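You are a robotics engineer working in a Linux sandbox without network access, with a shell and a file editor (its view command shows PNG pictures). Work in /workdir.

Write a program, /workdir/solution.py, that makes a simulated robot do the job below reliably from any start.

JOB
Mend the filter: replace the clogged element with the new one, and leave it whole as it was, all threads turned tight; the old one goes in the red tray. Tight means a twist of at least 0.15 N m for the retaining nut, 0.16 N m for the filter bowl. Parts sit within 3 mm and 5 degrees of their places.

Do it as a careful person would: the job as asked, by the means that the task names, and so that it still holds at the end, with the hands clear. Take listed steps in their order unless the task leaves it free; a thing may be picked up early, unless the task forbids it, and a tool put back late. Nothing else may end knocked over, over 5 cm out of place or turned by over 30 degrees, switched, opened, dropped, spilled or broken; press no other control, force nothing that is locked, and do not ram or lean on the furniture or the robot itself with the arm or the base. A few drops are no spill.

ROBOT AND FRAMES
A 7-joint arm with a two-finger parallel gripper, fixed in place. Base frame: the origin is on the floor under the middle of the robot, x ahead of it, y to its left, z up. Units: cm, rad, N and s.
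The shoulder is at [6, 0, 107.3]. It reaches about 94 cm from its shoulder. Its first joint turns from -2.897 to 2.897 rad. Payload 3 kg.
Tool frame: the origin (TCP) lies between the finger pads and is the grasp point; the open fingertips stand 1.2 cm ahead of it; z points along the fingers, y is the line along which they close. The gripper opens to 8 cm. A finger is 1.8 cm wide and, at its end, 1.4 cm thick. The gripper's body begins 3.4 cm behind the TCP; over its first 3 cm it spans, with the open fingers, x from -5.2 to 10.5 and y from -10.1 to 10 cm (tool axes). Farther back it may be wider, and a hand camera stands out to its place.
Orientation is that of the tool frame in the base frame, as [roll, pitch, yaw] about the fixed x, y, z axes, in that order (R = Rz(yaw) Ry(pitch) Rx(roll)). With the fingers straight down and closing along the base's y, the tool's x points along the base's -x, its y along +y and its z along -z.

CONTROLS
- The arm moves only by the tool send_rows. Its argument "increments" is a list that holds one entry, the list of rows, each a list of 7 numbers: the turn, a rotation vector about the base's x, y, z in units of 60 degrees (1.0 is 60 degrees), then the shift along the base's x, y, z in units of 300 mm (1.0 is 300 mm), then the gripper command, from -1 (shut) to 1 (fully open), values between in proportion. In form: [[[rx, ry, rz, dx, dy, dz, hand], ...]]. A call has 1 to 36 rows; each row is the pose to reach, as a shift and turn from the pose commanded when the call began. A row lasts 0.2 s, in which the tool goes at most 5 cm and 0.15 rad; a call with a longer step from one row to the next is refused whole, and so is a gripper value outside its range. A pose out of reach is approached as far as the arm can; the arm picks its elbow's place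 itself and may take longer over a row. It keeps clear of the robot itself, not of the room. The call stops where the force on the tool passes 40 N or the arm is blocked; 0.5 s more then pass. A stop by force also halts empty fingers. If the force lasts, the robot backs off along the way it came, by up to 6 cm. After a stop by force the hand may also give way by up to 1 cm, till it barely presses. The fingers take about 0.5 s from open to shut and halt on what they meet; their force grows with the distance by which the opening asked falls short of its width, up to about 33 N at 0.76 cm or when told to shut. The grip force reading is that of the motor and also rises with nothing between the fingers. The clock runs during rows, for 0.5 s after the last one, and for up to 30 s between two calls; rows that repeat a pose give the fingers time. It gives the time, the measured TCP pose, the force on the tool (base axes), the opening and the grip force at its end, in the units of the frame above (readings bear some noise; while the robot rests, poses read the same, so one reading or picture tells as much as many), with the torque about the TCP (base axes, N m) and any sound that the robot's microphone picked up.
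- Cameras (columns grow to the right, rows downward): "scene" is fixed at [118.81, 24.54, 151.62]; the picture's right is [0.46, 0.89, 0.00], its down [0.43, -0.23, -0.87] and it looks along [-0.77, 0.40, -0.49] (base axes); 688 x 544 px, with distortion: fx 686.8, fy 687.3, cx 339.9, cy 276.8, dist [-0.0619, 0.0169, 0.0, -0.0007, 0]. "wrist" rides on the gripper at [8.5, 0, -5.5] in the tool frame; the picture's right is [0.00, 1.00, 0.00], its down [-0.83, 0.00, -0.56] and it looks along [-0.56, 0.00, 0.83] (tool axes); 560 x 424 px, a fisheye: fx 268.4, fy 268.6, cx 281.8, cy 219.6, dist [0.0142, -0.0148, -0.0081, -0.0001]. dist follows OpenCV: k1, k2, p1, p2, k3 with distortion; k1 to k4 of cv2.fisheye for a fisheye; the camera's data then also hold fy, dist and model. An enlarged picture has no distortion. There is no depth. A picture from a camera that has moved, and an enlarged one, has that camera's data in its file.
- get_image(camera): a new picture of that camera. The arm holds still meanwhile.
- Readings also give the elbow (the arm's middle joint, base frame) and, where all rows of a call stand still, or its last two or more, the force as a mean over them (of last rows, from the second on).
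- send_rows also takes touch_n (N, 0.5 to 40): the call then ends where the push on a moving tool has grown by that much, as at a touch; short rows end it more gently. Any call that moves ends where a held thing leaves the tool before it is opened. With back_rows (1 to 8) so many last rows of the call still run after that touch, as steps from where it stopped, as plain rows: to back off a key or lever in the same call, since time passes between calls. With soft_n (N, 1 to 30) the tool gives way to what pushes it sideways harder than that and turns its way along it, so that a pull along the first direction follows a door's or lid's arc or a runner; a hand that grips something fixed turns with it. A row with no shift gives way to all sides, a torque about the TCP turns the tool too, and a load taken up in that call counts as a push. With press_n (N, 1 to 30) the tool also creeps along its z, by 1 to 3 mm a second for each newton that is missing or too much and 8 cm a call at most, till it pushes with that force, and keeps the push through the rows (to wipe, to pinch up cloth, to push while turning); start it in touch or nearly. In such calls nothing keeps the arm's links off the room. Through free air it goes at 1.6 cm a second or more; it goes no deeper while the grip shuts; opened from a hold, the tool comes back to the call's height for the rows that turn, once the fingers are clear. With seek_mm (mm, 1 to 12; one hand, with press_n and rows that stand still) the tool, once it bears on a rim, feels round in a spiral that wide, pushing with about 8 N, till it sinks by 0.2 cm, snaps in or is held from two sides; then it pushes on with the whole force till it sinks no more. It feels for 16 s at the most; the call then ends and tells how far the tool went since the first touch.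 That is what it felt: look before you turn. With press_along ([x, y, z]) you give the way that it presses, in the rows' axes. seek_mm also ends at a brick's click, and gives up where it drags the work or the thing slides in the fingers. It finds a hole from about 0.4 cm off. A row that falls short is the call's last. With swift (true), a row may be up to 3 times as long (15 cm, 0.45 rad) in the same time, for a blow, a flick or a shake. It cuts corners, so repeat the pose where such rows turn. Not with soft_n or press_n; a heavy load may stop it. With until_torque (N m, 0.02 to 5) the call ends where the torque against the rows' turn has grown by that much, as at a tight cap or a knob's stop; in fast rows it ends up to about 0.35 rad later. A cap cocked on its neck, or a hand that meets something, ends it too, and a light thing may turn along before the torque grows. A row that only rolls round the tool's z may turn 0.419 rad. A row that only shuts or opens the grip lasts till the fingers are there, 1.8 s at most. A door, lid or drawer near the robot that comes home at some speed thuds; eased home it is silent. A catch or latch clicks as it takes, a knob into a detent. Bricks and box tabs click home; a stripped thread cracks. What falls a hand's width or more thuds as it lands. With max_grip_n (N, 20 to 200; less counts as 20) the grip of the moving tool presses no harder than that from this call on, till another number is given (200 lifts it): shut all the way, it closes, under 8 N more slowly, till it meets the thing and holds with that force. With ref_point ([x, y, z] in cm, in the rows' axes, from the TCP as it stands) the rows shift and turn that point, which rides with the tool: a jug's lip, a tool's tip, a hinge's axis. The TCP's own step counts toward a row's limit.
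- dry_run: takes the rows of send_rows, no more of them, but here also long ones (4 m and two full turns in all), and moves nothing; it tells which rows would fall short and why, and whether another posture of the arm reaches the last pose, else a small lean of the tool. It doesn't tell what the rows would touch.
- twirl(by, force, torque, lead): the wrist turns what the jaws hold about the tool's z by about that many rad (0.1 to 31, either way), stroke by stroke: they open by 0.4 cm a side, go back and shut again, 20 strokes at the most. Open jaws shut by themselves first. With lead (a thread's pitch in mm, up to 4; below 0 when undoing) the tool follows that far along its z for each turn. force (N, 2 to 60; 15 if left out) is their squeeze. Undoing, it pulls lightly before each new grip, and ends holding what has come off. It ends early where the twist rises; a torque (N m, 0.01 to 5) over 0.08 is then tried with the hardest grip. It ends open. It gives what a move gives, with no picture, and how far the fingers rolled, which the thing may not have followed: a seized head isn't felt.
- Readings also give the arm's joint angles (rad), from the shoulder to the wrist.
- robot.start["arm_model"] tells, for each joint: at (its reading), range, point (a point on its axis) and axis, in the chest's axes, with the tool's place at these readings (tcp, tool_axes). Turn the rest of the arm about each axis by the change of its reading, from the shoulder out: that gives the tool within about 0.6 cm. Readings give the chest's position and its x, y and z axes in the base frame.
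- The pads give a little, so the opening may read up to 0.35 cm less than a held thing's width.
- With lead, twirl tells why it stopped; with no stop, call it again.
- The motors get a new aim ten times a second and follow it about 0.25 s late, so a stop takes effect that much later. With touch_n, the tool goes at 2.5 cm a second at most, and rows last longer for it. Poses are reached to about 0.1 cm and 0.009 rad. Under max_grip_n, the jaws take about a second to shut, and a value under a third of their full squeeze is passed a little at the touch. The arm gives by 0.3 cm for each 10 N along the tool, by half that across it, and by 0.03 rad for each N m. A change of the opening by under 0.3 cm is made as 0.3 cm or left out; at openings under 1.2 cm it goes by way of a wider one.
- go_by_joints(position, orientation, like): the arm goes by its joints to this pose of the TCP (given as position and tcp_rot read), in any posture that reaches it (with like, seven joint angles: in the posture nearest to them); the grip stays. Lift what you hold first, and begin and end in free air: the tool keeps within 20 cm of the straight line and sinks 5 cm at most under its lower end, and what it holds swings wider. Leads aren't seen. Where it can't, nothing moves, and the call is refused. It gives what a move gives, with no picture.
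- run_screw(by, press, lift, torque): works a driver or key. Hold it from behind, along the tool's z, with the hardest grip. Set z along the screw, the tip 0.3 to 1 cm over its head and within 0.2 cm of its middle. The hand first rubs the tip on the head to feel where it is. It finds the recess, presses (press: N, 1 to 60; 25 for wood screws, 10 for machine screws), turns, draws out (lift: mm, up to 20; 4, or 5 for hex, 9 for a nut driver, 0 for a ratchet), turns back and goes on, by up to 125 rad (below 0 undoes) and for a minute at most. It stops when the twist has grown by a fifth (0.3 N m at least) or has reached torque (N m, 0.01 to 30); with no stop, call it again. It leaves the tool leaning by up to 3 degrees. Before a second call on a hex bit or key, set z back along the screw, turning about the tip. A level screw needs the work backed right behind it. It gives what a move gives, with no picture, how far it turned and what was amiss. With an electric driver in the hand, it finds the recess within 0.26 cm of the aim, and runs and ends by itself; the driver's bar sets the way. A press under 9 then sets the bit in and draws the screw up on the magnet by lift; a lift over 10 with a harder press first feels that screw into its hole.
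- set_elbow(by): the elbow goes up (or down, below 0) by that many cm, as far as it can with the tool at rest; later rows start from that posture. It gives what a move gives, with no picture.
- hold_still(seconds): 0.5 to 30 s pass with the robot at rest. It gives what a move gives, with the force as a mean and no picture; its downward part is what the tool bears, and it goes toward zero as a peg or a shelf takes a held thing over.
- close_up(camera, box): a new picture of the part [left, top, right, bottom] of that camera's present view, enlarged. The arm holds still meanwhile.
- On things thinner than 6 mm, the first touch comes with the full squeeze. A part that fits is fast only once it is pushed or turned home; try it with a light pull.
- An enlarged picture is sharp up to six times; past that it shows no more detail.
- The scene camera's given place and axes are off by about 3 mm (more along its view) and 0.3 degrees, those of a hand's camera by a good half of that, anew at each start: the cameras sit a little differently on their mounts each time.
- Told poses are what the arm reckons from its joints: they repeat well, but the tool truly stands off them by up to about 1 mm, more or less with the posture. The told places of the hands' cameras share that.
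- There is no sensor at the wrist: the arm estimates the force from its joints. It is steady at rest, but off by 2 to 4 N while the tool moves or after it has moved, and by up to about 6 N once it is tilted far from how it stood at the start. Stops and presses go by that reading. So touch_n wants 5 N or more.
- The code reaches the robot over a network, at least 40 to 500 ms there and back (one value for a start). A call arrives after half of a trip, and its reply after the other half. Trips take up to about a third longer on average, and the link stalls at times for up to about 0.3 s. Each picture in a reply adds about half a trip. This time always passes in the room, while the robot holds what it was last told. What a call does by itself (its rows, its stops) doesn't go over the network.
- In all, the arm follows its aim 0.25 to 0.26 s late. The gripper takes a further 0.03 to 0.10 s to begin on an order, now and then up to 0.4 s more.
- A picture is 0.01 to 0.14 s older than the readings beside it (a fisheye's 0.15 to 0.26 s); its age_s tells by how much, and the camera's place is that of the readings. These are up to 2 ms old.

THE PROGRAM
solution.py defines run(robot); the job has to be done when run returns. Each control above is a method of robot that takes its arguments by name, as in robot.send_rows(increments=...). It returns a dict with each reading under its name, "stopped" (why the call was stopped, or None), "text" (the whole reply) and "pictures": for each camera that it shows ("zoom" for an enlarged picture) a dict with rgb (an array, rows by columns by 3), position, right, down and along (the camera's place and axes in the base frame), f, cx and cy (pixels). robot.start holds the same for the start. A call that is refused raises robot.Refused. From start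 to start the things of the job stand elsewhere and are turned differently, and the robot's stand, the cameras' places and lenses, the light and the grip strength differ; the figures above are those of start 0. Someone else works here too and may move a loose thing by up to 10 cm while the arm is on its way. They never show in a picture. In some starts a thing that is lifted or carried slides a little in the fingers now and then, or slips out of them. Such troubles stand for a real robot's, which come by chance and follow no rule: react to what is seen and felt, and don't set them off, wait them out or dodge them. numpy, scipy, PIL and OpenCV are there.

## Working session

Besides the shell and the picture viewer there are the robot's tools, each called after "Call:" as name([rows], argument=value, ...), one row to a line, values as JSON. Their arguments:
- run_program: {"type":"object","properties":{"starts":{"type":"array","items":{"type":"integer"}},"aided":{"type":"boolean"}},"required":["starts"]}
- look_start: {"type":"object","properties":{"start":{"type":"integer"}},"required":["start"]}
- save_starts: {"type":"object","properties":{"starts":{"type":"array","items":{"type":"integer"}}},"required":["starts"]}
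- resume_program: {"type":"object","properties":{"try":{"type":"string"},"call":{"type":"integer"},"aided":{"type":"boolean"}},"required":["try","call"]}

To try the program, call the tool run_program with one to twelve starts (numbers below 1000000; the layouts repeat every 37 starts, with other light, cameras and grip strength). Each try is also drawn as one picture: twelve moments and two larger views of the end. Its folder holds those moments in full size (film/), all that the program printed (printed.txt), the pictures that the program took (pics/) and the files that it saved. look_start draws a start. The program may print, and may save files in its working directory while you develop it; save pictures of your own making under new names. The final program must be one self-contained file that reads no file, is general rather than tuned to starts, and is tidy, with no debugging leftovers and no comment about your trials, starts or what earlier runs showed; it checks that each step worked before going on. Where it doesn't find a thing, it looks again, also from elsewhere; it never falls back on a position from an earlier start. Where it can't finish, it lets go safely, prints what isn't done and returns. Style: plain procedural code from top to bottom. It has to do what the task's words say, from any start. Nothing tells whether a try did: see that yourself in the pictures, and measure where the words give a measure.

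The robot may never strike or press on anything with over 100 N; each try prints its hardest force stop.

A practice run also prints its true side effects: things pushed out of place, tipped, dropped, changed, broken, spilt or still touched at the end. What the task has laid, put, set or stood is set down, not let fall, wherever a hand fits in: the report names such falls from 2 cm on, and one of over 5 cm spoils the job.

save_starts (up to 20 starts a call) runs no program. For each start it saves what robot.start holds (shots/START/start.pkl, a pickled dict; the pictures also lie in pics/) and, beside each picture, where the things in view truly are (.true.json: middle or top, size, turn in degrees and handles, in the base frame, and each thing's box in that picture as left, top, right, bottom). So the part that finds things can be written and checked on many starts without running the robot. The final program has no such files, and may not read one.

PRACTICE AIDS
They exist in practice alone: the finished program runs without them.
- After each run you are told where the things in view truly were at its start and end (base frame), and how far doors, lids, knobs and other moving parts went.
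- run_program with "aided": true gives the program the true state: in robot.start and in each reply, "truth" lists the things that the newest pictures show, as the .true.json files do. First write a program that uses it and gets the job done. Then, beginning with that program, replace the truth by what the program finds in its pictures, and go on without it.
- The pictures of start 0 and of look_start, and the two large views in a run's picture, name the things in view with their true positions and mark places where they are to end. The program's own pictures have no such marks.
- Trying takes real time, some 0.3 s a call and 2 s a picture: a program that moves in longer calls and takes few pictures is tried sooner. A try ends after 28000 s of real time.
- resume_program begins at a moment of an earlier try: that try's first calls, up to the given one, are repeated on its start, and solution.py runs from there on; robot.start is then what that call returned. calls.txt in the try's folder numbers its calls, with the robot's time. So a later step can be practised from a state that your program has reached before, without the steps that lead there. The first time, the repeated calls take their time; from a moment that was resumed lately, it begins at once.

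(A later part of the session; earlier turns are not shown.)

```bash
cd /workdir && ls && cat build.sh && wc -l p*.py && cat p4_job.py
```

```text
__pycache__
bak
body.py
body_survey.py
build.sh
data.py
dbg.py
dev.py
dims.py
drop.py
finds.py
geo.py
held.py
lg.sh
lib0.py
mc.py
mc2.py
mc3.py
mc4.py
mont.py
old_p4.py
ov.py
p1_see.py
p2_arm.py
p3_find.py
p4_job.py
pics
prog.py
reg.py
resume.py
runs
shots
shots.py
solution.py
start0
v
#!/bin/sh
cd /workdir; cat p1_see.py p2_arm.py p3_find.py p4_job.py > prog.py
if [ "$1" = final ]; then cp prog.py solution.py; else cat prog.py dev.py $2 > solution.py; fi
python3 -m py_compile solution.py; wc -l prog.py
   294 p1_see.py
   233 p2_arm.py
   210 p3_find.py
   434 p4_job.py
  1171 prog.py
  2342 total


# ---------------------------------------------------------------- choosing grips

ANY_TILT = np.arange(0, np.pi + 0.1, 0.1)


def tilt_of(name):
    return np.arccos(np.clip(where[name][1][2, 2], -1, 1))


def width_at(name, offset, turn):
    """How wide a part with that turn is between the fingers, with the TCP at that offset from its middle."""
    widths = THINGS[name]["widths"]
    return widths[min(widths, key=lambda along: abs(along - offset @ turn[:, 2]))]


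def standing_grips(name):
    """Ways to take a part that stands, from any side: a cost, where the fingertips go, the line along which they
    close, the way they point before any lean, and the part's turn once they have squared it up."""
    place, turn = where[name]
    axis = turn[:, 2] * np.sign(turn[2, 2])
    for closing, _, _ in yaws(24):
        yield (50 * (axis @ closing) ** 2, place + THINGS[name]["grip"] * axis - 1.2 * UP, closing, -UP,
               turned(swing(axis, axis - (axis @ closing) * closing)) @ turn)


def lying_grips(name):
    """The same for a part that lies: across it, also a little askew or rolled. An element may go either end up."""
    place, turn = where[name]
    ends = [turn, turn @ np.diag([1.0, -1.0, -1.0])] if "element" in name else [turn]
    skews = np.arange(-1.5, 1.6, 0.3) if name == "nut" else (-0.3, 0, 0.3)
    floor = foot(name, place, turn)
    for rank, (along, width) in enumerate(THINGS[name]["widths"].items()):
        for end, skew, roll in itertools.product(ends, skews, (0, -0.25, 0.25)):
            squared = turned(UP * skew) @ end
            middle = place + along * (squared if name == "nut" else end)[:, 2]
            depth = min(1.2, 3.5 - width / 2, middle[2] - floor - 0.4 - (width / 2 + 2.2) * abs(roll))
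            across = unit(np.cross(UP, squared[:, 2]))
            closing, down = np.array([across, -UP]) @ turned(np.cross(across, UP) * roll).T
            cost = 50 * skew ** 2 + 20 * abs(roll) + 2 * min(rank, 1)
            if depth > 0.4 or not roll:
                yield from ((cost, middle + depth * down, side * closing, down, squared) for side in (1, -1))


def grips(name):
    """Ways to take a part that keep the palm off it: a cost, the tool's pose, and the part's turn in the fingers."""
    points = points_of(name)
    for cost, tips, closing, down, end in (standing_grips if abs(where[name][1][2, 2]) > 0.7 else lying_grips)(name):
        for lean in np.radians(np.arange(-50, 51, 5)):
            along = turned(closing * lean) @ down
            tcp = tips - (1.2 * np.cos(lean) + 0.9 * abs(np.sin(lean))) * down
            turn = np.c_[np.cross(closing, along), closing, along]
            if in_reach(tcp, turn) and clearance(points, PALM["pieces"], tcp, turn) > 0.2:
                yield cost, tcp, turn, end


def best_placing(name, offset, twist, target, tilt):
    """The easiest (cost, place, turn) of the tool that sets a part, held like this, on the target at that tilt. A
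    part is best laid with its top toward the robot, as it is easiest to stand up from there."""
    points, down, options = obstacles(name), np.diag([-1.0, 1.0, -1.0]), []
    (x, _, z), opening = down @ twist[:, 2], width_at(name, -offset, twist) + 1.5
    for side in {tilt, -tilt}:
        leaning = turned([0, side - np.arctan2(x, z), 0]) @ down
        middle = target - foot(name, np.zeros(3), leaning @ twist) * UP
        for turn in [spin @ leaning for spin in yaws(24)]:
            tcp = middle - turn @ offset
            rolling = abs(wrist_roll(tcp, turn) - now["reply"]["joint angles"][6])
            away = (tilt > 1) * (1 + turn @ twist[:, 2] @ unit((target - SHOULDER) * [1, 1, 0]))
            options.append((awkwardness(tcp, turn, opening, points) + 0.05 * rolling + 3 * away, tcp, turn))
    return min(options, key=lambda option: option[0])


def best_grip(name, target, tilts):
    """The easiest grip on a part from which the hand can set it on the target at one of these tilts, the less the
    better: the tool's pose, the part's turn in the fingers and that tilt. Gives None if there is no such grip."""
    points, place = obstacles(name), where[name][0]
    options = sorted(((cost + awkwardness(tcp, turn, width_at(name, tcp - place, end) + 2.4, points), tcp, turn, end)
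                      for cost, tcp, turn, end in grips(name)), key=lambda option: option[0])
    least, best = np.inf, None
    for tilt in tilts:
        placings, extra = {}, 50 * (tilt - tilts[0])
        for cost, tcp, turn, end in options:
            if cost + extra >= least:
                break
            hold = (*np.round(end[:, 2] @ turn, 2), round((tcp - place) @ end[:, 2]))
            if hold not in placings:
                placings[hold] = best_placing(name, (place - tcp) @ turn, turn.T @ end, target, tilt)[0] + extra
            if cost + placings[hold] < least:
                least, best = cost + placings[hold], (tcp, turn, end, tilt)
    return best


def free_spot(name):
    """A bare place for a part, near where it is, in easy reach and away from the bench's front, with room round it."""
    (axis, turn), here = where["head"], where[name][0] if name in where else held_pose(*tool_pose())[0]
    spots = grid(axis, 21, 1.0)
    spots = spots[(np.linalg.norm((spots - SHOULDER)[:, :2], axis=1) < 76) & ((spots - axis) @ turn[:, 1] > -10.5)]
    bare = spatial.cKDTree(np.vstack([now["taken"], axis])).query(spots)[0]
    room = np.min([distance(spots + 0.3 * UP, THINGS[other]["pieces"], *where[other]) + 3 * (other in ("tray", "board"))
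                   for other in where.keys() - {name}], axis=0)
    worth = (np.minimum(room, 12) + 2 * np.minimum(room, 7) + 2 * np.minimum(bare, 5)
             - 0.4 * np.linalg.norm((spots - here)[:, :2], axis=1) + 0.3 * np.minimum((spots - axis) @ turn[:, 1], -3))
    return spots[np.argmax(worth)]


# ---------------------------------------------------------------- handling parts

def reach_round(name, tcp, turn):
    """Brings the open fingers round a part, looking at it again at each stage."""
    offset = tcp - where[name][0]
    over = points_of(name)[:, 2].max() + 2.3 - tcp[2]
    set_opening(width_at(name, offset, where[name][1]) + 2.4)
    travel(tcp + over * UP, turn)
    for height in (over + 3, over, 0):
        if on_filter(name):
            height_on_filter(name, look())
        elif not track(name, look()):
            now["barred"].append((tcp, turn))
            raise Mishap(f"the {name} isn't where it was")
        goal = where[name][0] + offset + height * UP
        move(np.r_[goal[:2], now["aim"][0][2]])
        if goal[2] < now["aim"][0][2] - 0.15 and move(goal, step=0.5, touch_n=7):
            now["barred"].append((goal, turn))
            raise Mishap(f"the hand met something on its way to the {name}")


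def take_hold(name):
    """Shuts the fingers in small steps and notes the part as held, if they stand at its width."""
    width = width_at(name, now["aim"][0] - where[name][0], where[name][1])
    steps = [opening for opening in width + np.arange(1.6, -0.5, -0.5) if opening < now["reply"]["opening"]]
    call("send_rows", increments=[[[0] * 6 + [float(opening) / 4 - 1] for opening in steps + [0]]])
    set_opening(0)
    if abs(now["reply"]["opening"] - width) > 0.9:
        raise Mishap(f"the fingers missed the {name}")
    (place, turn), (tcp, tool) = where.pop(name), tool_pose()
    now["held"] = (name, (place - tcp) @ tool * [1, 0, 1], tool.T @ turn)


def shun(place):
    now["taken"] = np.vstack([now["taken"], [*place[:2], BENCH]])


def pick(name, target, tilts=(0.0,)):
    """Takes hold of a loose part so that it can be set on the target at one of these tilts. Gives that tilt."""
    grip = best_grip(name, target, tilts)
    if not grip:
        make_room(name)
        raise Mishap(f"the hand had no room to take the {name}")
    tcp, turn, end, tilt = grip
    reach_round(name, tcp, turn)
    where[name] = (where[name][0], end)
    take_hold(name)
    return tilt


def make_room(name):
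    """Moves the nearest part that may be in the hand's way to this one."""
    apart = {other: np.linalg.norm(where[other][0] - where[name][0]) for other in where.keys() & PARTS - {name}}
    for other in sorted(apart, key=apart.get):
        if apart[other] < 17 and not on_filter(other) and not in_tray(other):
            shun(where[other][0])
            if best_grip(other, free_spot(other), ANY_TILT):
                pick(other, free_spot(other), ANY_TILT)
                return put_aside()


def carry_over(target, tilt=0.0):
    """Brings the held part over the target, by its measured place in the fingers."""
    cost, tcp, turn = best_placing(*now["held"], target, tilt)
    if cost == np.inf:
        shun(target)
        raise Mishap(f"the hand has no room to put the {now['held'][0]} down")
    travel(tcp, turn)
    line_up(target)


def line_up(target):
    """Measures the held part, and the filter if that is the target, and shifts the one over the other."""
    view = look()
    measure_held(view)
    if np.linalg.norm((target - where["head"][0])[:2]) < 1 and track("head", view):
        target = where["head"][0]
    for _ in range(2):
        shift = (target - held_pose(*tool_pose())[0]) * [1, 1, 0]
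        if np.linalg.norm(shift) > 0.05:
            move(now["aim"][0] + shift)


def gap_over(target):
    return foot(now["held"][0], *held_pose(*tool_pose())) - target[2]


def approach(target):
    """Lowers the held part till it is just over the target. Gives False if it meets something before."""
    return gap_over(target) < 1.4 or not move(now["aim"][0] - (gap_over(target) - 1.2) * UP, step=0.5, touch_n=7)


def lower(target):
    """Lowers the held part till it bears on something. Gives how far over the target it then is."""
    if approach(target):
        move(now["aim"][0] - (gap_over(target) + 0.7) * UP, step=0.15, touch_n=5.5)
    return gap_over(target)


def hand_off():
    """Opens the fingers and lifts them straight up, over whatever stood between them."""
    if now["held"]:
        release()
    set_opening(max(now["opening"], now["reply"]["opening"] + 1.5))
    place, turn = now["aim"]
    move(np.r_[place[:2], min(place[2] + lowest(turn) + 2.5, max(place[2], OVERHEAD))])


def set_down(target):
    """Lowers the held part onto the target, lets go and looks whether it stays there."""
    name = now["held"][0]
    gap = lower(target)
    if gap > 1.0:
        shun(target)
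        raise Mishap(f"something is in the way of the {name}")
    hand_off()
    where[name] = (where[name][0] - gap * UP, where[name][1])
    if tilt_of(name) > 0.1 or not track(name, look()):
        find(name, target)


def put_aside():
    """Sets the held part on a free place of the bench, upright if the hand can, or else as near to that as it can."""
    target = free_spot(now["held"][0])
    tilts = [tilt for tilt in ANY_TILT if best_placing(*now["held"], target, tilt)[0] < np.inf]
    carry_over(target, min(tilts, default=0.0))
    set_down(target)


def stand_up(name):
    """Tips a part that lies or is upside down back onto its foot, in as many grips as that takes."""
    thing = THINGS[name]
    rights_itself = ANY_TILT < 0.9 * np.arctan2(thing["pieces"][0]["radius"], thing["origin"])
    for _ in range(3):
        if tilt_of(name) > 0.3:
            pick(name, free_spot(name), ANY_TILT[rights_itself | ((ANY_TILT > 1.5) & (ANY_TILT < tilt_of(name) + 0.1))])
            put_aside()
    if tilt_of(name) > 0.3:
        shun(where[name][0])
        raise Mishap(f"the {name} doesn't stand up")


def recover(name):
    """Gets the hand empty and clear after a mishap, resets the arm's posture after several, and finds the part."""
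    if now["held"]:
        put_aside()
    else:
        hand_off()
        if now["attempt"] > 1 and now["aim"][0][2] > OVERHEAD - 2:
            face(where["head"][0])
        find(name, where[name][0] if name in where else where["head"][0])


# ---------------------------------------------------------------- the steps of the job

def reach_on_filter(name):
    """Brings the fingers closely round a part on the filter, upright, from another side at each attempt."""
    tcp = where[name][0] + THINGS[name]["grip"] * UP
    reach_round(name, tcp, pointing_down(tcp, (-0.8, 0.3, -1.9)[now["attempt"] % 3]))
    set_opening(now["opening"] - 1.4)


def lifts_off(name):
    """Takes hold of a part on the filter and pulls lightly. Gives True if it comes, or else lets go of it again."""
    take_hold(name)
    place = now["aim"][0]
    if not move(place + 0.9 * UP, step=0.15, touch_n=8):
        return True
    move(place)
    where[name], now["held"] = (place - THINGS[name]["grip"] * UP, LEVEL), None
    set_opening(now["reply"]["opening"] + 1.0)
    return False


def take_off(name):
    """Unscrews the bowl or the nut and stands it on the bench."""
    thing = THINGS[name]
    if not on_filter(name):
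        return
    for _ in range(6):
        reach_on_filter(name)
        if where[name][0][2] > BENCH + thing["seat"] + thing["thread"] - 0.15 and lifts_off(name):
            return put_aside()
        start = tool_pose()[0]
        if "come off" in call("twirl", by=-30, force=30, lead=-thing["pitch"], torque=0.8):
            where[name] = (where[name][0] + (tool_pose()[0][2] - start[2]) * UP, LEVEL)
            take_hold(name)
            return put_aside()
        hand_off()
    raise Mishap(f"the {name} doesn't come off")


def tray_floor():
    return drawn_in(where["tray"][0], 79.2, BENCH + FLOORS["tray"][0])


def discard(name):
    """Sets a part down in the tray and checks that it is in there. If it has fallen in and the hand can't take it
    again, it stays as it lies."""
    if now["attempt"] > 1 and in_tray(name):
        return
    tilt = pick(name, tray_floor(), [np.pi / 2 * (abs(where[name][1][2, 2]) < 0.7)])
    for _ in range(4):
        target = tray_floor()
        carry_over(target, tilt)
        if not track("tray", look()):
            find("tray", target)
        elif np.linalg.norm(tray_floor() - target) < 0.7:
            break
    else:
        raise Mishap("the tray isn't where it was")
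    set_down(target)
    track("tray", look())
    if not in_tray(name):
        raise Mishap(f"the {name} isn't in the tray")


def put_on(name):
    """Sets a part on its seat or on the start of its thread, and checks that it sits there."""
    thing = THINGS[name]
    if not on_filter(name) or where[name][0][2] > BENCH + thing["seat"] + thing["thread"] + 0.3:
        stand_up(name)
        target = where["head"][0] + (thing["seat"] + thing["thread"] - thing["origin"]) * UP
        pick(name, target)
        carry_over(target)
        if approach(target):
            line_up(target)
            lower(target)
        if gap_over(target) > 0.25:
            call("send_rows", increments=[[[0] * 6 + [-1]] * 5], press_n=8, press_along=[0, 0, -1], seek_mm=5)
            measure_held(look())
        if abs(gap_over(target)) > 0.35:
            raise Mishap(f"the {name} doesn't go onto the filter")
        hand_off()
        if height_on_filter(name, look()) > thing["thread"] + 0.3:
            raise Mishap(f"the {name} doesn't sit on the filter")


def screw_on(name):
    """Puts the nut or the bowl back and turns it tight; if it jams or doesn't catch, takes it off again."""
    pitch = THINGS[name]["pitch"]
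    put_on(name)
    for _ in range(6):
        reach_on_filter(name)
        tight = "rose to the torque" in call("twirl", by=30, force=30, lead=pitch, torque=0.25)
        hand_off()
        seated = height_on_filter(name, look()) < 0.2
        if tight and seated:
            reach_on_filter(name)
            for torque in (0.3, 0.35):
                call("twirl", by=0.6, force=30, lead=pitch, torque=torque)
            return hand_off()
        if tight:
            break
    take_off(name)
    raise Mishap(f"the {name} doesn't screw down")


def check_tray(name):
    """Looks whether the part is still in the tray, and puts it back if it isn't."""
    views = look_round(where["tray"][0])
    find("tray", where["tray"][0], views)
    find(name, where["tray"][0], views)
    if not in_tray(name):
        discard(name)


def survey():
    views = find_filter()
    find_board(views)
    find("tray", where["head"][0], views)
    find("new element", where["head"][0], views)
    map_bench(views)


def persist(step, name):
    """Does a step; after a mishap it recovers and tries again, unless the same mishap keeps coming back."""
    mishaps = []
    while True:
        now["attempt"] = len(mishaps)
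        try:
            if mishaps:
                recover(name)
            return step(name)
        except Mishap as mishap:
            mishaps.append(str(mishap))
            if mishaps.count(mishaps[-1]) > (15 if "slipped" in mishaps[-1] else 5):
                raise
            print(f"Trying again, as {mishap}.")


def withdraw():
    """Puts down what the hand still holds, and leaves the hand open and clear of everything."""
    if now["held"]:
        try:
            put_aside()
        except Trouble:
            if now["held"]:
                lower(BENCH * UP)
    hand_off()
    place = drawn_in(now["aim"][0], 62, 104)
    travel(place, pointing_down(place, -0.8))


def run(robot):
    now.update(robot=robot, reply=robot.start, opening=8.0, held=None, mount=np.zeros(6), barred=[],
               taken=np.zeros((0, 3)), clutter=np.zeros((0, 3)))
    now["aim"] = tool_pose()
    where.clear()
    steps = [(take_off, "bowl", "take the bowl off"),
             (take_off, "nut", "take the nut off"),
             (discard, "old element", "put the old element in the tray"),
             (put_on, "new element", "put the new element on"),
             (screw_on, "nut", "screw the nut tight"),
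             (screw_on, "bowl", "screw the bowl tight"),
             (check_tray, "old element", "check that the old element is still in the tray")]
    try:
        survey()
        while steps:
            persist(*steps[0][:2])
            steps.pop(0)
        print("The filter is mended: new element in, nut and bowl tight, old element in the tray.")
    except (Trouble, robot.Refused) as trouble:
        print(f"Stopped, as {trouble}. Not done: {'; '.join(step[2] for step in steps)}.")
    try:
        withdraw()
    except (Trouble, robot.Refused) as trouble:
        print(f"The hand isn't clear, as {trouble}.")
```

```bash
cd /workdir && cat p2_arm.py && cat p3_find.py
```

```text
# ---------------------------------------------------------------- the arm

class Trouble(Exception):
    """The job can't go on."""


class Mishap(Trouble):
    """A step went wrong and can be tried again."""


# now holds the robot, its last reply, the pose (aim) and opening last asked for, the held part as (name, place and turn
# in the tool's frame), the error of the hand camera's mount, the tool poses that have failed (barred), the places of
# the bench that aren't bare (taken), the tops of bulky things there (clutter), and which attempt at a step this is.
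now = {}
where = {}    # name: (place, turn) of each thing that isn't in the fingers


def call(control, **arguments):
    now["reply"] = getattr(now["robot"], control)(**arguments)
    now["aim"] = tool_pose()
    return now["reply"]["stopped"] or ""


def tool_pose():
    return np.array(now["reply"]["position"], float), Rotation.from_euler("xyz", now["reply"]["tcp_rot"]).as_matrix()


def wrapped(angle, middle=0.0):
    return (angle - middle + np.pi) % (2 * np.pi) - np.pi + middle


def bearing(place):
    return np.arctan2(place[1] - SHOULDER[1], place[0] - SHOULDER[0])


def at_bearing(angle, radius, z):
    return np.array([SHOULDER[0] + radius * np.cos(angle), SHOULDER[1] + radius * np.sin(angle), z])


def drawn_in(place, radius, z):
    """The place at height z, no farther from the shoulder than the radius."""
    return at_bearing(bearing(place), min(np.linalg.norm((place - SHOULDER)[:2]), radius), z)


def pointing_down(place, roll):
    """The tool's turn with the fingers straight down at that place and the last joint near that angle."""
    return turned(UP * (bearing(place) + np.pi - roll)) @ np.diag([1.0, -1.0, -1.0])


def wrist_roll(place, turn):
    outward = unit((place - 21 * turn[:, 2] - SHOULDER) * [1, 1, 0])
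    return wrapped(np.arctan2(outward @ turn[:, 1], -outward @ turn[:, 0]), -0.8)


def in_reach(place, turn):
    """Whether the arm, elbow up, reaches a tool pose with its wrist joints well inside their ranges."""
    flange = place - 20.7 * turn[:, 2] - SHOULDER
    wrist = flange - 8.8 * unit(flange - (flange @ turn[:, 2]) * turn[:, 2])
    span, outward = np.linalg.norm(wrist), unit(wrist * [1, 1, 0])
    if not 25 < span < 71.2:
        return False
    forearm = np.arccos(wrist[2] / span) + np.arccos((span ** 2 + 39.3 ** 2 - 32.7 ** 2) / (2 * 39.3 * span)) + 0.21
    bend = wrapped(np.arctan2(turn[:, 2] @ outward, turn[2, 2]) - forearm)
    return bend > abs(turn[:, 2] @ np.cross(UP, outward)) - 0.4 and -3.35 < wrist_roll(place, turn) < 1.7


def swing(start, end):
    """The shortest rotation vector that takes one direction into another."""
    normal = np.cross(start, end)
    return unit(normal) * np.arctan2(np.linalg.norm(normal), start @ end)


def poses_between(start, end, step):
    """Tool poses, one a row, on the straight line; the wrist rolls the way that stays inside its range."""
    leans = [swing(-UP, turn[:, 2]) for _, turn in (start, end)]
    level = [turned(-lean) @ turn for lean, (_, turn) in zip(leans, (start, end))]
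    yaw = [np.arctan2(turn[1, 0], turn[0, 0]) for turn in level]
    rolled = wrapped(wrist_roll(*start), now["reply"]["joint angles"][6])
    spin = wrapped(yaw[1] - yaw[0])
    if abs(spin) > 0.1:
        spin = wrapped(spin, rolled - wrist_roll(*end) + bearing(end[0]) - bearing(start[0]))
    turning = abs(spin) + np.linalg.norm(leans[1] - leans[0])
    count = int(max(np.linalg.norm(end[0] - start[0]) / step, turning / 0.13)) + 1
    return [(start[0] + share * (end[0] - start[0]),
             turned(leans[0] + share * (leans[1] - leans[0])) @ turned(UP * share * spin) @ level[0])
            for share in np.arange(1, count + 1) / count]


def move(place=None, turn=None, step=3.0, **guards):
    """Moves the tool in a straight line. Gives True if a touch ended the move."""
    end = (now["aim"][0] if place is None else place, now["aim"][1] if turn is None else turn)
    poses = poses_between(now["aim"], end, step) + [end]
    for first in range(0, len(poses), 22):
        (place, turn), batch = now["aim"], poses[first:first + 22]
        rows = [[*Rotation.from_matrix(to_turn @ turn.T).as_rotvec() / (np.pi / 3), *(to_place - place) / 30,
                 now["opening"] / 4 - 1] for to_place, to_turn in batch]
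        stopped = call("send_rows", increments=[np.array(rows).tolist()], **guards)
        if now["held"] and ("left the tool" in stopped or now["reply"]["opening"] < 1.5):
            raise Mishap(f"the {release()} slipped out of the fingers")
        if "as much as was asked" in stopped:
            line = unit(batch[-1][0] - place)
            now["aim"] = (place + line * ((now["aim"][0] - place) @ line), turn)
            return True
        short = np.linalg.norm(now["aim"][0] - batch[-1][0]) > 1 or np.trace(now["aim"][1].T @ batch[-1][1]) < 2.99
        if stopped or short:
            now["barred"].append(end)
            raise Mishap("the hand met something" if stopped else "a pose was out of the arm's reach")
        if "out of reach" not in now["reply"]["text"]:
            now["aim"] = batch[-1]
    return False


def set_opening(width):
    now["opening"] = float(np.clip(width, 0, 8))
    move()


def release():
    """Notes that the held part is on its own from here on, and gives its name."""
    name = now["held"][0]
    where[name], now["held"] = held_pose(*tool_pose()), None
    return name


def by_joints(place, turn, like):
    """Goes to a pose in the posture nearest to these joint angles. Gives False if there is no way there."""
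    try:
        stopped = call("go_by_joints", position=place.tolist(), like=[float(angle) for angle in like],
                       orientation=Rotation.from_matrix(turn).as_euler("xyz").tolist())
    except now["robot"].Refused:
        return False
    if stopped:
        raise Trouble(f"the arm was stopped on its way ({stopped})")
    now["aim"] = (place, turn)
    return True


def face(goal):
    """Brings the arm, elbow up, high in front of the goal. If the robot's mast is in the way, the arm first backs
    away from it, folds up and swings past it."""
    heading = bearing(goal)
    ready = at_bearing(heading, 55, 110)
    for _ in range(5):
        if by_joints(ready, pointing_down(ready, 0), [heading, 0.1, 0, 1.9, 0, 1.2, 0]):
            return
        here = bearing(now["aim"][0])
        folds = [np.clip(wrapped(here, heading), -2.8, 2.8), heading]
        if not all(by_joints(at_bearing(angle, 14, 135), pointing_down(at_bearing(angle, 14, 135), 0),
                             [angle, -1.1, 0, 2.1, 0, 2.1, 0]) for angle in folds):
            away = 0.3 * np.sign(wrapped(here - heading))
            place, turn = now["aim"]
            by_joints(SHOULDER + turned(UP * away) @ (place - SHOULDER), turned(UP * away) @ turn,
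                      np.array(now["reply"]["joint angles"]) + [away, 0, 0, 0, 0, 0, 0])
    raise Trouble("the arm finds no way to the bench")


# ---------------------------------------------------------------- room for the hand

def points_of(name):
    place, turn = where[name]
    return place + THINGS[name]["points"] @ turn.T


def obstacles(left_out=None):
    return np.vstack([np.zeros((1, 3))] + [points_of(name) for name in where if name != left_out])


def foot(name, place, turn):
    """The height of a thing's lowest point."""
    return place[2] + np.min(THINGS[name]["points"] @ turn[2])


def held_pose(place, turn):
    """The held part's pose when the tool has this one."""
    _, offset, twist = now["held"]
    return place + turn @ offset, turn @ twist


def held_body(place, turn):
    return [(THINGS[now["held"][0]]["pieces"], *held_pose(place, turn))] if now["held"] else []


def lowest(turn):
    """How far the hand and what it holds reach below the TCP."""
    points = [PALM["points"], [[x, 0, 1.2] for x in (-0.9, 0.9)]]
    if now["held"]:
        name, offset, twist = now["held"]
        points.append(offset + THINGS[name]["points"] @ twist.T)
    return -np.min(np.vstack(points) @ turn[2])


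def clearance(points, pieces, place, turn):
    return np.min(distance(points[np.linalg.norm(points - place, axis=1) < 24], pieces, place, turn), initial=np.inf)


def awkwardness(place, turn, opening, points):
    """A cost of a tool pose: infinite if the hand doesn't fit or reach, and low if it is upright with room round it."""
    over_bench = place[2] + np.min(PALM["points"] @ turn[2]) - BENCH
    if over_bench < 0.4 or not in_reach(place, turn):
        return np.inf
    palm_room = clearance(points, PALM["pieces"], place, turn)
    finger_room = clearance(points, fingers(opening), place, turn)
    if palm_room < 0.5 or finger_room < 0.05:
        return np.inf
    crowding = np.sum(distance(now["clutter"], PALM["pieces"], place, turn) < 1)
    failures = sum(max(0, np.trace(turn.T @ way) - 2)
                   for spot, way in now["barred"] if np.linalg.norm((spot - place)[:2]) < 4)
    return ((np.arccos(min(1, -turn[2, 2])) / 0.3) ** 2 + max(0, 3.5 - palm_room) ** 2 + 2 * max(0, 1 - finger_room)
            + 2 * max(0, 1.5 - over_bench) + 0.2 * crowding + 10 * failures
            + 0.03 * (wrist_roll(place, turn) + 0.8) ** 2)


def is_clear(points, place, turn):
    """Whether the hand and what it holds have room at that pose."""
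    bodies = [(fingers(now["reply"]["opening"]), place, turn)] + held_body(place, turn)
    return (all(clearance(points, *body) > 0.7 for body in bodies)
            and clearance(points, PALM["pieces"], place, turn) > 1.5)


def travel(place, turn):
    """Lifts the hand till the way is clear and takes it across, to stand over that pose. A part is carried low."""
    start, facing = now["aim"]
    path = [(start, facing)] + poses_between((start, facing), (place, turn), 1.0)
    points = np.vstack([obstacles(), now["clutter"], now["taken"][::3] + 3 * UP])
    height = max(BENCH + (1.5 if now["held"] else 13) + max(lowest(way) for _, way in path), place[2])
    while height < 104 and not all(is_clear(points, np.r_[spot[:2], height], way) for spot, way in path):
        height += 0.4
    pace = 1.5 if now["held"] else 3.5
    if start[2] < min(height, OVERHEAD):
        move(np.r_[start[:2], min(height, OVERHEAD)], step=pace)
    move(np.r_[place[:2], height], turn, step=pace)


# ---------------------------------------------------------------- finding things

SURE, CERTAIN = 0.5, 0.75     # how much of a thing's outline the pictures must bear out
VANTAGES = [(16, 3), (-14, 3), (0, -10), (0, 12), (36, -5), (-36, -5)]     # from the filter: along the bench, back


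def look():
    """A picture from the hand's camera, which knows what the fingers hide."""
    view = remounted(as_view(now["robot"].get_image(camera="wrist")["pictures"]["wrist"]), now["mount"])
    view["fingers"] = [(fingers(now["reply"]["opening"]), *tool_pose())]
    view["held"] = held_body(*tool_pose())
    return view


def seeing(name, views):
    """The views with everything noted that may hide the named thing."""
    others = [(THINGS[other]["pieces"], *where[other]) for other in where if other not in (name, "tray", "board")]
    in_hand = now["held"] and now["held"][0] == name
    return [dict(view, hiders=others + view["fingers"] + ([] if in_hand else view["held"])) for view in views]


def look_round(centre, z=104.0):
    """Four pictures from over a place, with the hand turned a quarter further for each."""
    place = drawn_in(centre, 75 if z > 96 else 78, z)
    rolls = [1.4, 0, -1.4, -2.8] if now["reply"]["joint angles"][6] > -0.7 else [-2.8, -1.4, 0, 1.4]
    views = []
    for roll in rolls:
        travel(place, pointing_down(place, roll))
        views.append(look())
    return views


def likely_filters(view):
    """Where a picture from afar suggests that the filter stands, the likeliest place first."""
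    places = grid(SHOULDER, 88, 0.8)
    places = places[project(view, places)[2] & (np.linalg.norm((places - SHOULDER)[:, :2], axis=1) > 35)]
    bowls = search([view], THINGS["bowl"], places + THINGS["bowl"]["seat"] * UP, [LEVEL], 0.7, 15)
    fits = [best_of(search([view], FILTER, grid(place, 3, 0.5), yaws(18, np.pi), 0.5, 1)) for _, place, _ in bowls
            if not hidden(view, place[None], [(PALM["pieces"], *tool_pose())])[0]]
    return [place for score, place, _ in sorted(fits, key=lambda fit: -fit[0]) if score > 0.4]


def find_filter():
    """Finds and measures the filter. Gives the pictures from over it."""
    tried = []
    for _ in range(8):
        scene = as_view(now["robot"].get_image(camera="scene")["pictures"]["scene"])
        guesses = likely_filters(scene)[:2] + [at_bearing(angle, 62, BENCH) for angle in np.arange(-1.8, 2.5, 0.6)]
        guess = next(guess for guess in guesses if all(np.linalg.norm(guess - place) > 5 for place in tried))
        tried.append(guess)
        face(guess)
        views, mount = seeing("head", look_round(guess)), np.zeros(6)
        for _, place, turn in search(views, FILTER, grid(guess, 22, 0.5), yaws(18, np.pi), 0.4, 1):
            place, turn = refine(views, FILTER, place, turn, [1, 1, 0, 0, 0, 0.1], 0.6, mount=mount)
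            if fine_match([remounted(view, mount) for view in views], FILTER, place, turn) > SURE:
                return measure_filter(place, turn, views if np.linalg.norm(place - guess) < 4 else look_round(place))
    raise Trouble("the filter isn't to be found")


def measure_filter(place, turn, views):
    """Measures where the filter's head is, and on its plate how the hand's camera is mounted."""
    where.update({name: (place + THINGS[name]["seat"] * UP, LEVEL) for name in ("bowl", "nut", "old element")})
    both = seeing("head", views + look_round(place, 93.0))
    place, turn = refine(both, THINGS["head"], place, turn, [1, 1, 0.03, 0, 0, 0.1], 0.5, mount=now["mount"])
    where["head"] = (place, turn if turn[:, 1] @ (place - SHOULDER) > 0 else turn @ turned(UP * np.pi))
    return [remounted(view, now["mount"]) for view in views]


def find_board(views):
    """Notes the instruction board that leans behind the filter, if there is one."""
    place, turn = where["head"]
    turns = [turned(UP * angle) @ turn @ BOARD_LEAN for angle in np.arange(-0.6, 0.61, 0.06)]
    score, *pose = best_of(search(views, THINGS["board"], grid(place + 21 * turn[:, 1], 20, 1.3), turns, 1.1, 1))
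    if score > SURE:
        where["board"] = refine(seeing("board", views), THINGS["board"], *pose, [1, 1, 0, 0, 0, 0.1], 1.5)


def map_bench(views):
    """Notes where the bench isn't bare for other reasons than the things of the job."""
    steps = np.arange(-42, 42.1, 0.5)
    cells = np.stack([*np.meshgrid(steps, steps), np.zeros((len(steps),) * 2)], axis=-1) + where["head"][0]
    bare = np.zeros(cells.shape[:2], bool)
    for view in views:
        tone = np.log(sample(view, cells))
        tone = np.nan_to_num(tone - np.nanmedian(tone[np.linalg.norm(cells - where["head"][0], axis=-1) < 17]), nan=9)
        bare |= (abs(tone) < 0.45) & (ndimage.maximum_filter(tone, 3) - ndimage.minimum_filter(tone, 3) < 0.18)
    for name in where:
        bare |= distance(cells + UP, THINGS[name]["pieces"], *where[name]) < 3
    now["taken"] = cells[~bare]
    bulky = ndimage.binary_opening(~bare, np.ones((7, 7)))
    now["clutter"] = cells[::2, ::2][bulky[::2, ::2]] + 8 * UP


def on_filter(name):
    return name in where and np.linalg.norm((where[name][0] - where["head"][0])[:2]) < 1


def in_tray(name):
    place, turn = where["tray"]
    return abs((where[name][0] - place) @ turn)[:2].max() < 3.8 and foot(name, *where[name]) < BENCH + 2


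def floor_spots(name, centre, radius, step):
    """Places on the bench, on the filter's head and in the tray where no other thing of the job stands."""
    spots = grid(centre, radius, step)
    for other in where.keys() & FLOORS.keys():
        for piece, height in zip(THINGS[other]["pieces"], FLOORS[other]):
            spots[distance(spots + 0.1 * UP, [piece], *where[other]) < 0, 2] = BENCH + height
    for other in where.keys() - {name, "tray"}:
        spots = spots[distance(spots + 2 * UP, THINGS[other]["pieces"], *where[other]) > 0.8]
    return spots


def has_room(name, place, turn):
    """Whether a part at that pose stays out of the other things."""
    points = place + THINGS[name]["points"] @ turn.T
    return all(distance(points, THINGS[other]["pieces"], *where[other]).min() > -0.5
               for other in where.keys() - {name, "tray"})


def spot_part(name, views, centre, radius):
    """The best (score, place, turn) of a part on the filter or within the radius, however it may rest or lean."""
    thing, views, fits = THINGS[name], seeing(name, views), []

    def try_at(places, turns, probe, give, count=1):
        found = fits_among(views, thing, places, turns, probe, give, count)
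        fits.extend(fit for fit in found if has_room(name, *fit[1:]))
        return best_of(fits)

    score, resting = 0.0, [1, 1, 0.15, 0.02, 0.02, 0.2]
    if name != "new element" or not on_filter("old element"):
        spots = where["head"][0] + (thing["seat"] + np.arange(0, thing["thread"] + 1.5, 0.2))[:, None] * UP
        score, place, turn = try_at(spots, [LEVEL], 0.25, [0.2, 0.2, 0.3, 0.03, 0.03, 0])
    for tilt, height in thing["rests"]:
        located = score > max(CERTAIN, thing["sure"] + 0.1)
        spots = floor_spots(name, place, 2, 0.25) if located else floor_spots(name, centre, radius, 0.5)
        turns = [spin @ turned([tilt, 0, 0]) for spin in yaws(24 if 0 < tilt < np.pi else 1)]
        score, place, turn = try_at(spots + height * UP, turns, 0.35, resting, 6)
    if score > 0.5 * SURE:
        for lying in turns[::2]:
            score, place, turn = try_at(floor_spots(name, place, 2, 0.25) + height * UP, [lying], 0.2, resting)
    if 0.5 * SURE < score < CERTAIN and distance(obstacles(name), thing["pieces"], place, turn).min() < 1:
        spots = np.vstack([grid(place, 1, 0.25, place[2] + rise) for rise in (0, 0.5)])
        for spin in yaws(6):
            try_at(spots, [turned(0.25 * spin[0]) @ turn], 0.2, [1, 1, 0.5, 0.2, 0.2, 0.2])
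    return best_of(fits)


def spot_tray(name, views, centre, radius):
    return best_of(fits_among(seeing(name, views), THINGS[name], grid(centre, radius, 1.0), yaws(6, np.pi / 2), 0.9,
                              [1, 1, 0, 0, 0, 0.3]))


def find(name, centre, views=None):
    """Looks for the tray or a part from over the place where it should be, then from other places along the bench.
    Whatever only seems to be it gets a second look from straight above."""
    where.pop(name, None)
    spot, (axis, turn) = spot_tray if name == "tray" else spot_part, where["head"]
    for over in [centre] + [axis + turn @ [along, back, 0] for along, back in VANTAGES]:
        score, *pose = spot(name, views or look_round(over), over, 25)
        if 0.8 * SURE < score <= THINGS[name]["sure"]:
            score, *pose = spot(name, look_round(pose[0]), pose[0], 5)
        if score > THINGS[name]["sure"]:
            where[name] = tuple(pose)
            return
        views = None
    raise Trouble(f"the {name} isn't to be found")


def track(name, view):
    """Measures anew, in one picture, a thing that should be near its last place. Gives False if it isn't there."""
    place, turn = where[name]
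    if name == "tray":
        score, *pose = spot_tray(name, [view], place, 12)
    else:
        views, give = seeing(name, [view]), [1, 1, 0, 0, 0, 0.02 if name == "head" else 0.15 * (abs(turn[2, 2]) < 0.7)]
        grids = [grid(place, radius, 0.2, place[2]) for radius in ([0] if name == "head" else [0, 1])]
        score, *pose = best_of(fit for spots in grids
                               for fit in fits_among(views, THINGS[name], spots, [turn], 0.22, give))
    if score > 0.8 * SURE:
        where[name] = tuple(pose)
    return score > 0.8 * SURE


def height_on_filter(name, view):
    """Measures the filter anew, and how far a part on it is over its seat."""
    track("head", view)
    thing = THINGS[name]
    seat = where["head"][0] + thing["seat"] * UP
    places = seat + np.arange(-0.3, 1.6, 0.1)[:, None] * UP
    give = [0.03, 0.03, 0.5, 0, 0, 0]
    score, place, turn = best_of(fits_among(seeing(name, [view]), thing, places, [LEVEL], 0.18, give))
    if score < 0.6 * SURE:
        raise Mishap(f"the {name} isn't to be seen on the filter")
    where[name] = (np.r_[seat[:2], place[2]], turn)
    return place[2] - seat[2]


def measure_held(view):
    """Measures where the held part sits between the fingers, in which it may have slid."""
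    name, _, twist = now["held"]
    tcp, tool = tool_pose()
    place, turn = held_pose(tcp, tool)
    places = place - np.arange(-0.3, 1.7, 0.1)[:, None] * UP
    give = [0.1, 0.05, 0.5, 0, 0, 0]
    score, place, _ = best_of(fits_among(seeing(name, [view]), THINGS[name], places, [turn], 0.17, give, axes=tool))
    if score > 0.6 * SURE:
        now["held"] = (name, (place - tcp) @ tool, twist)
```

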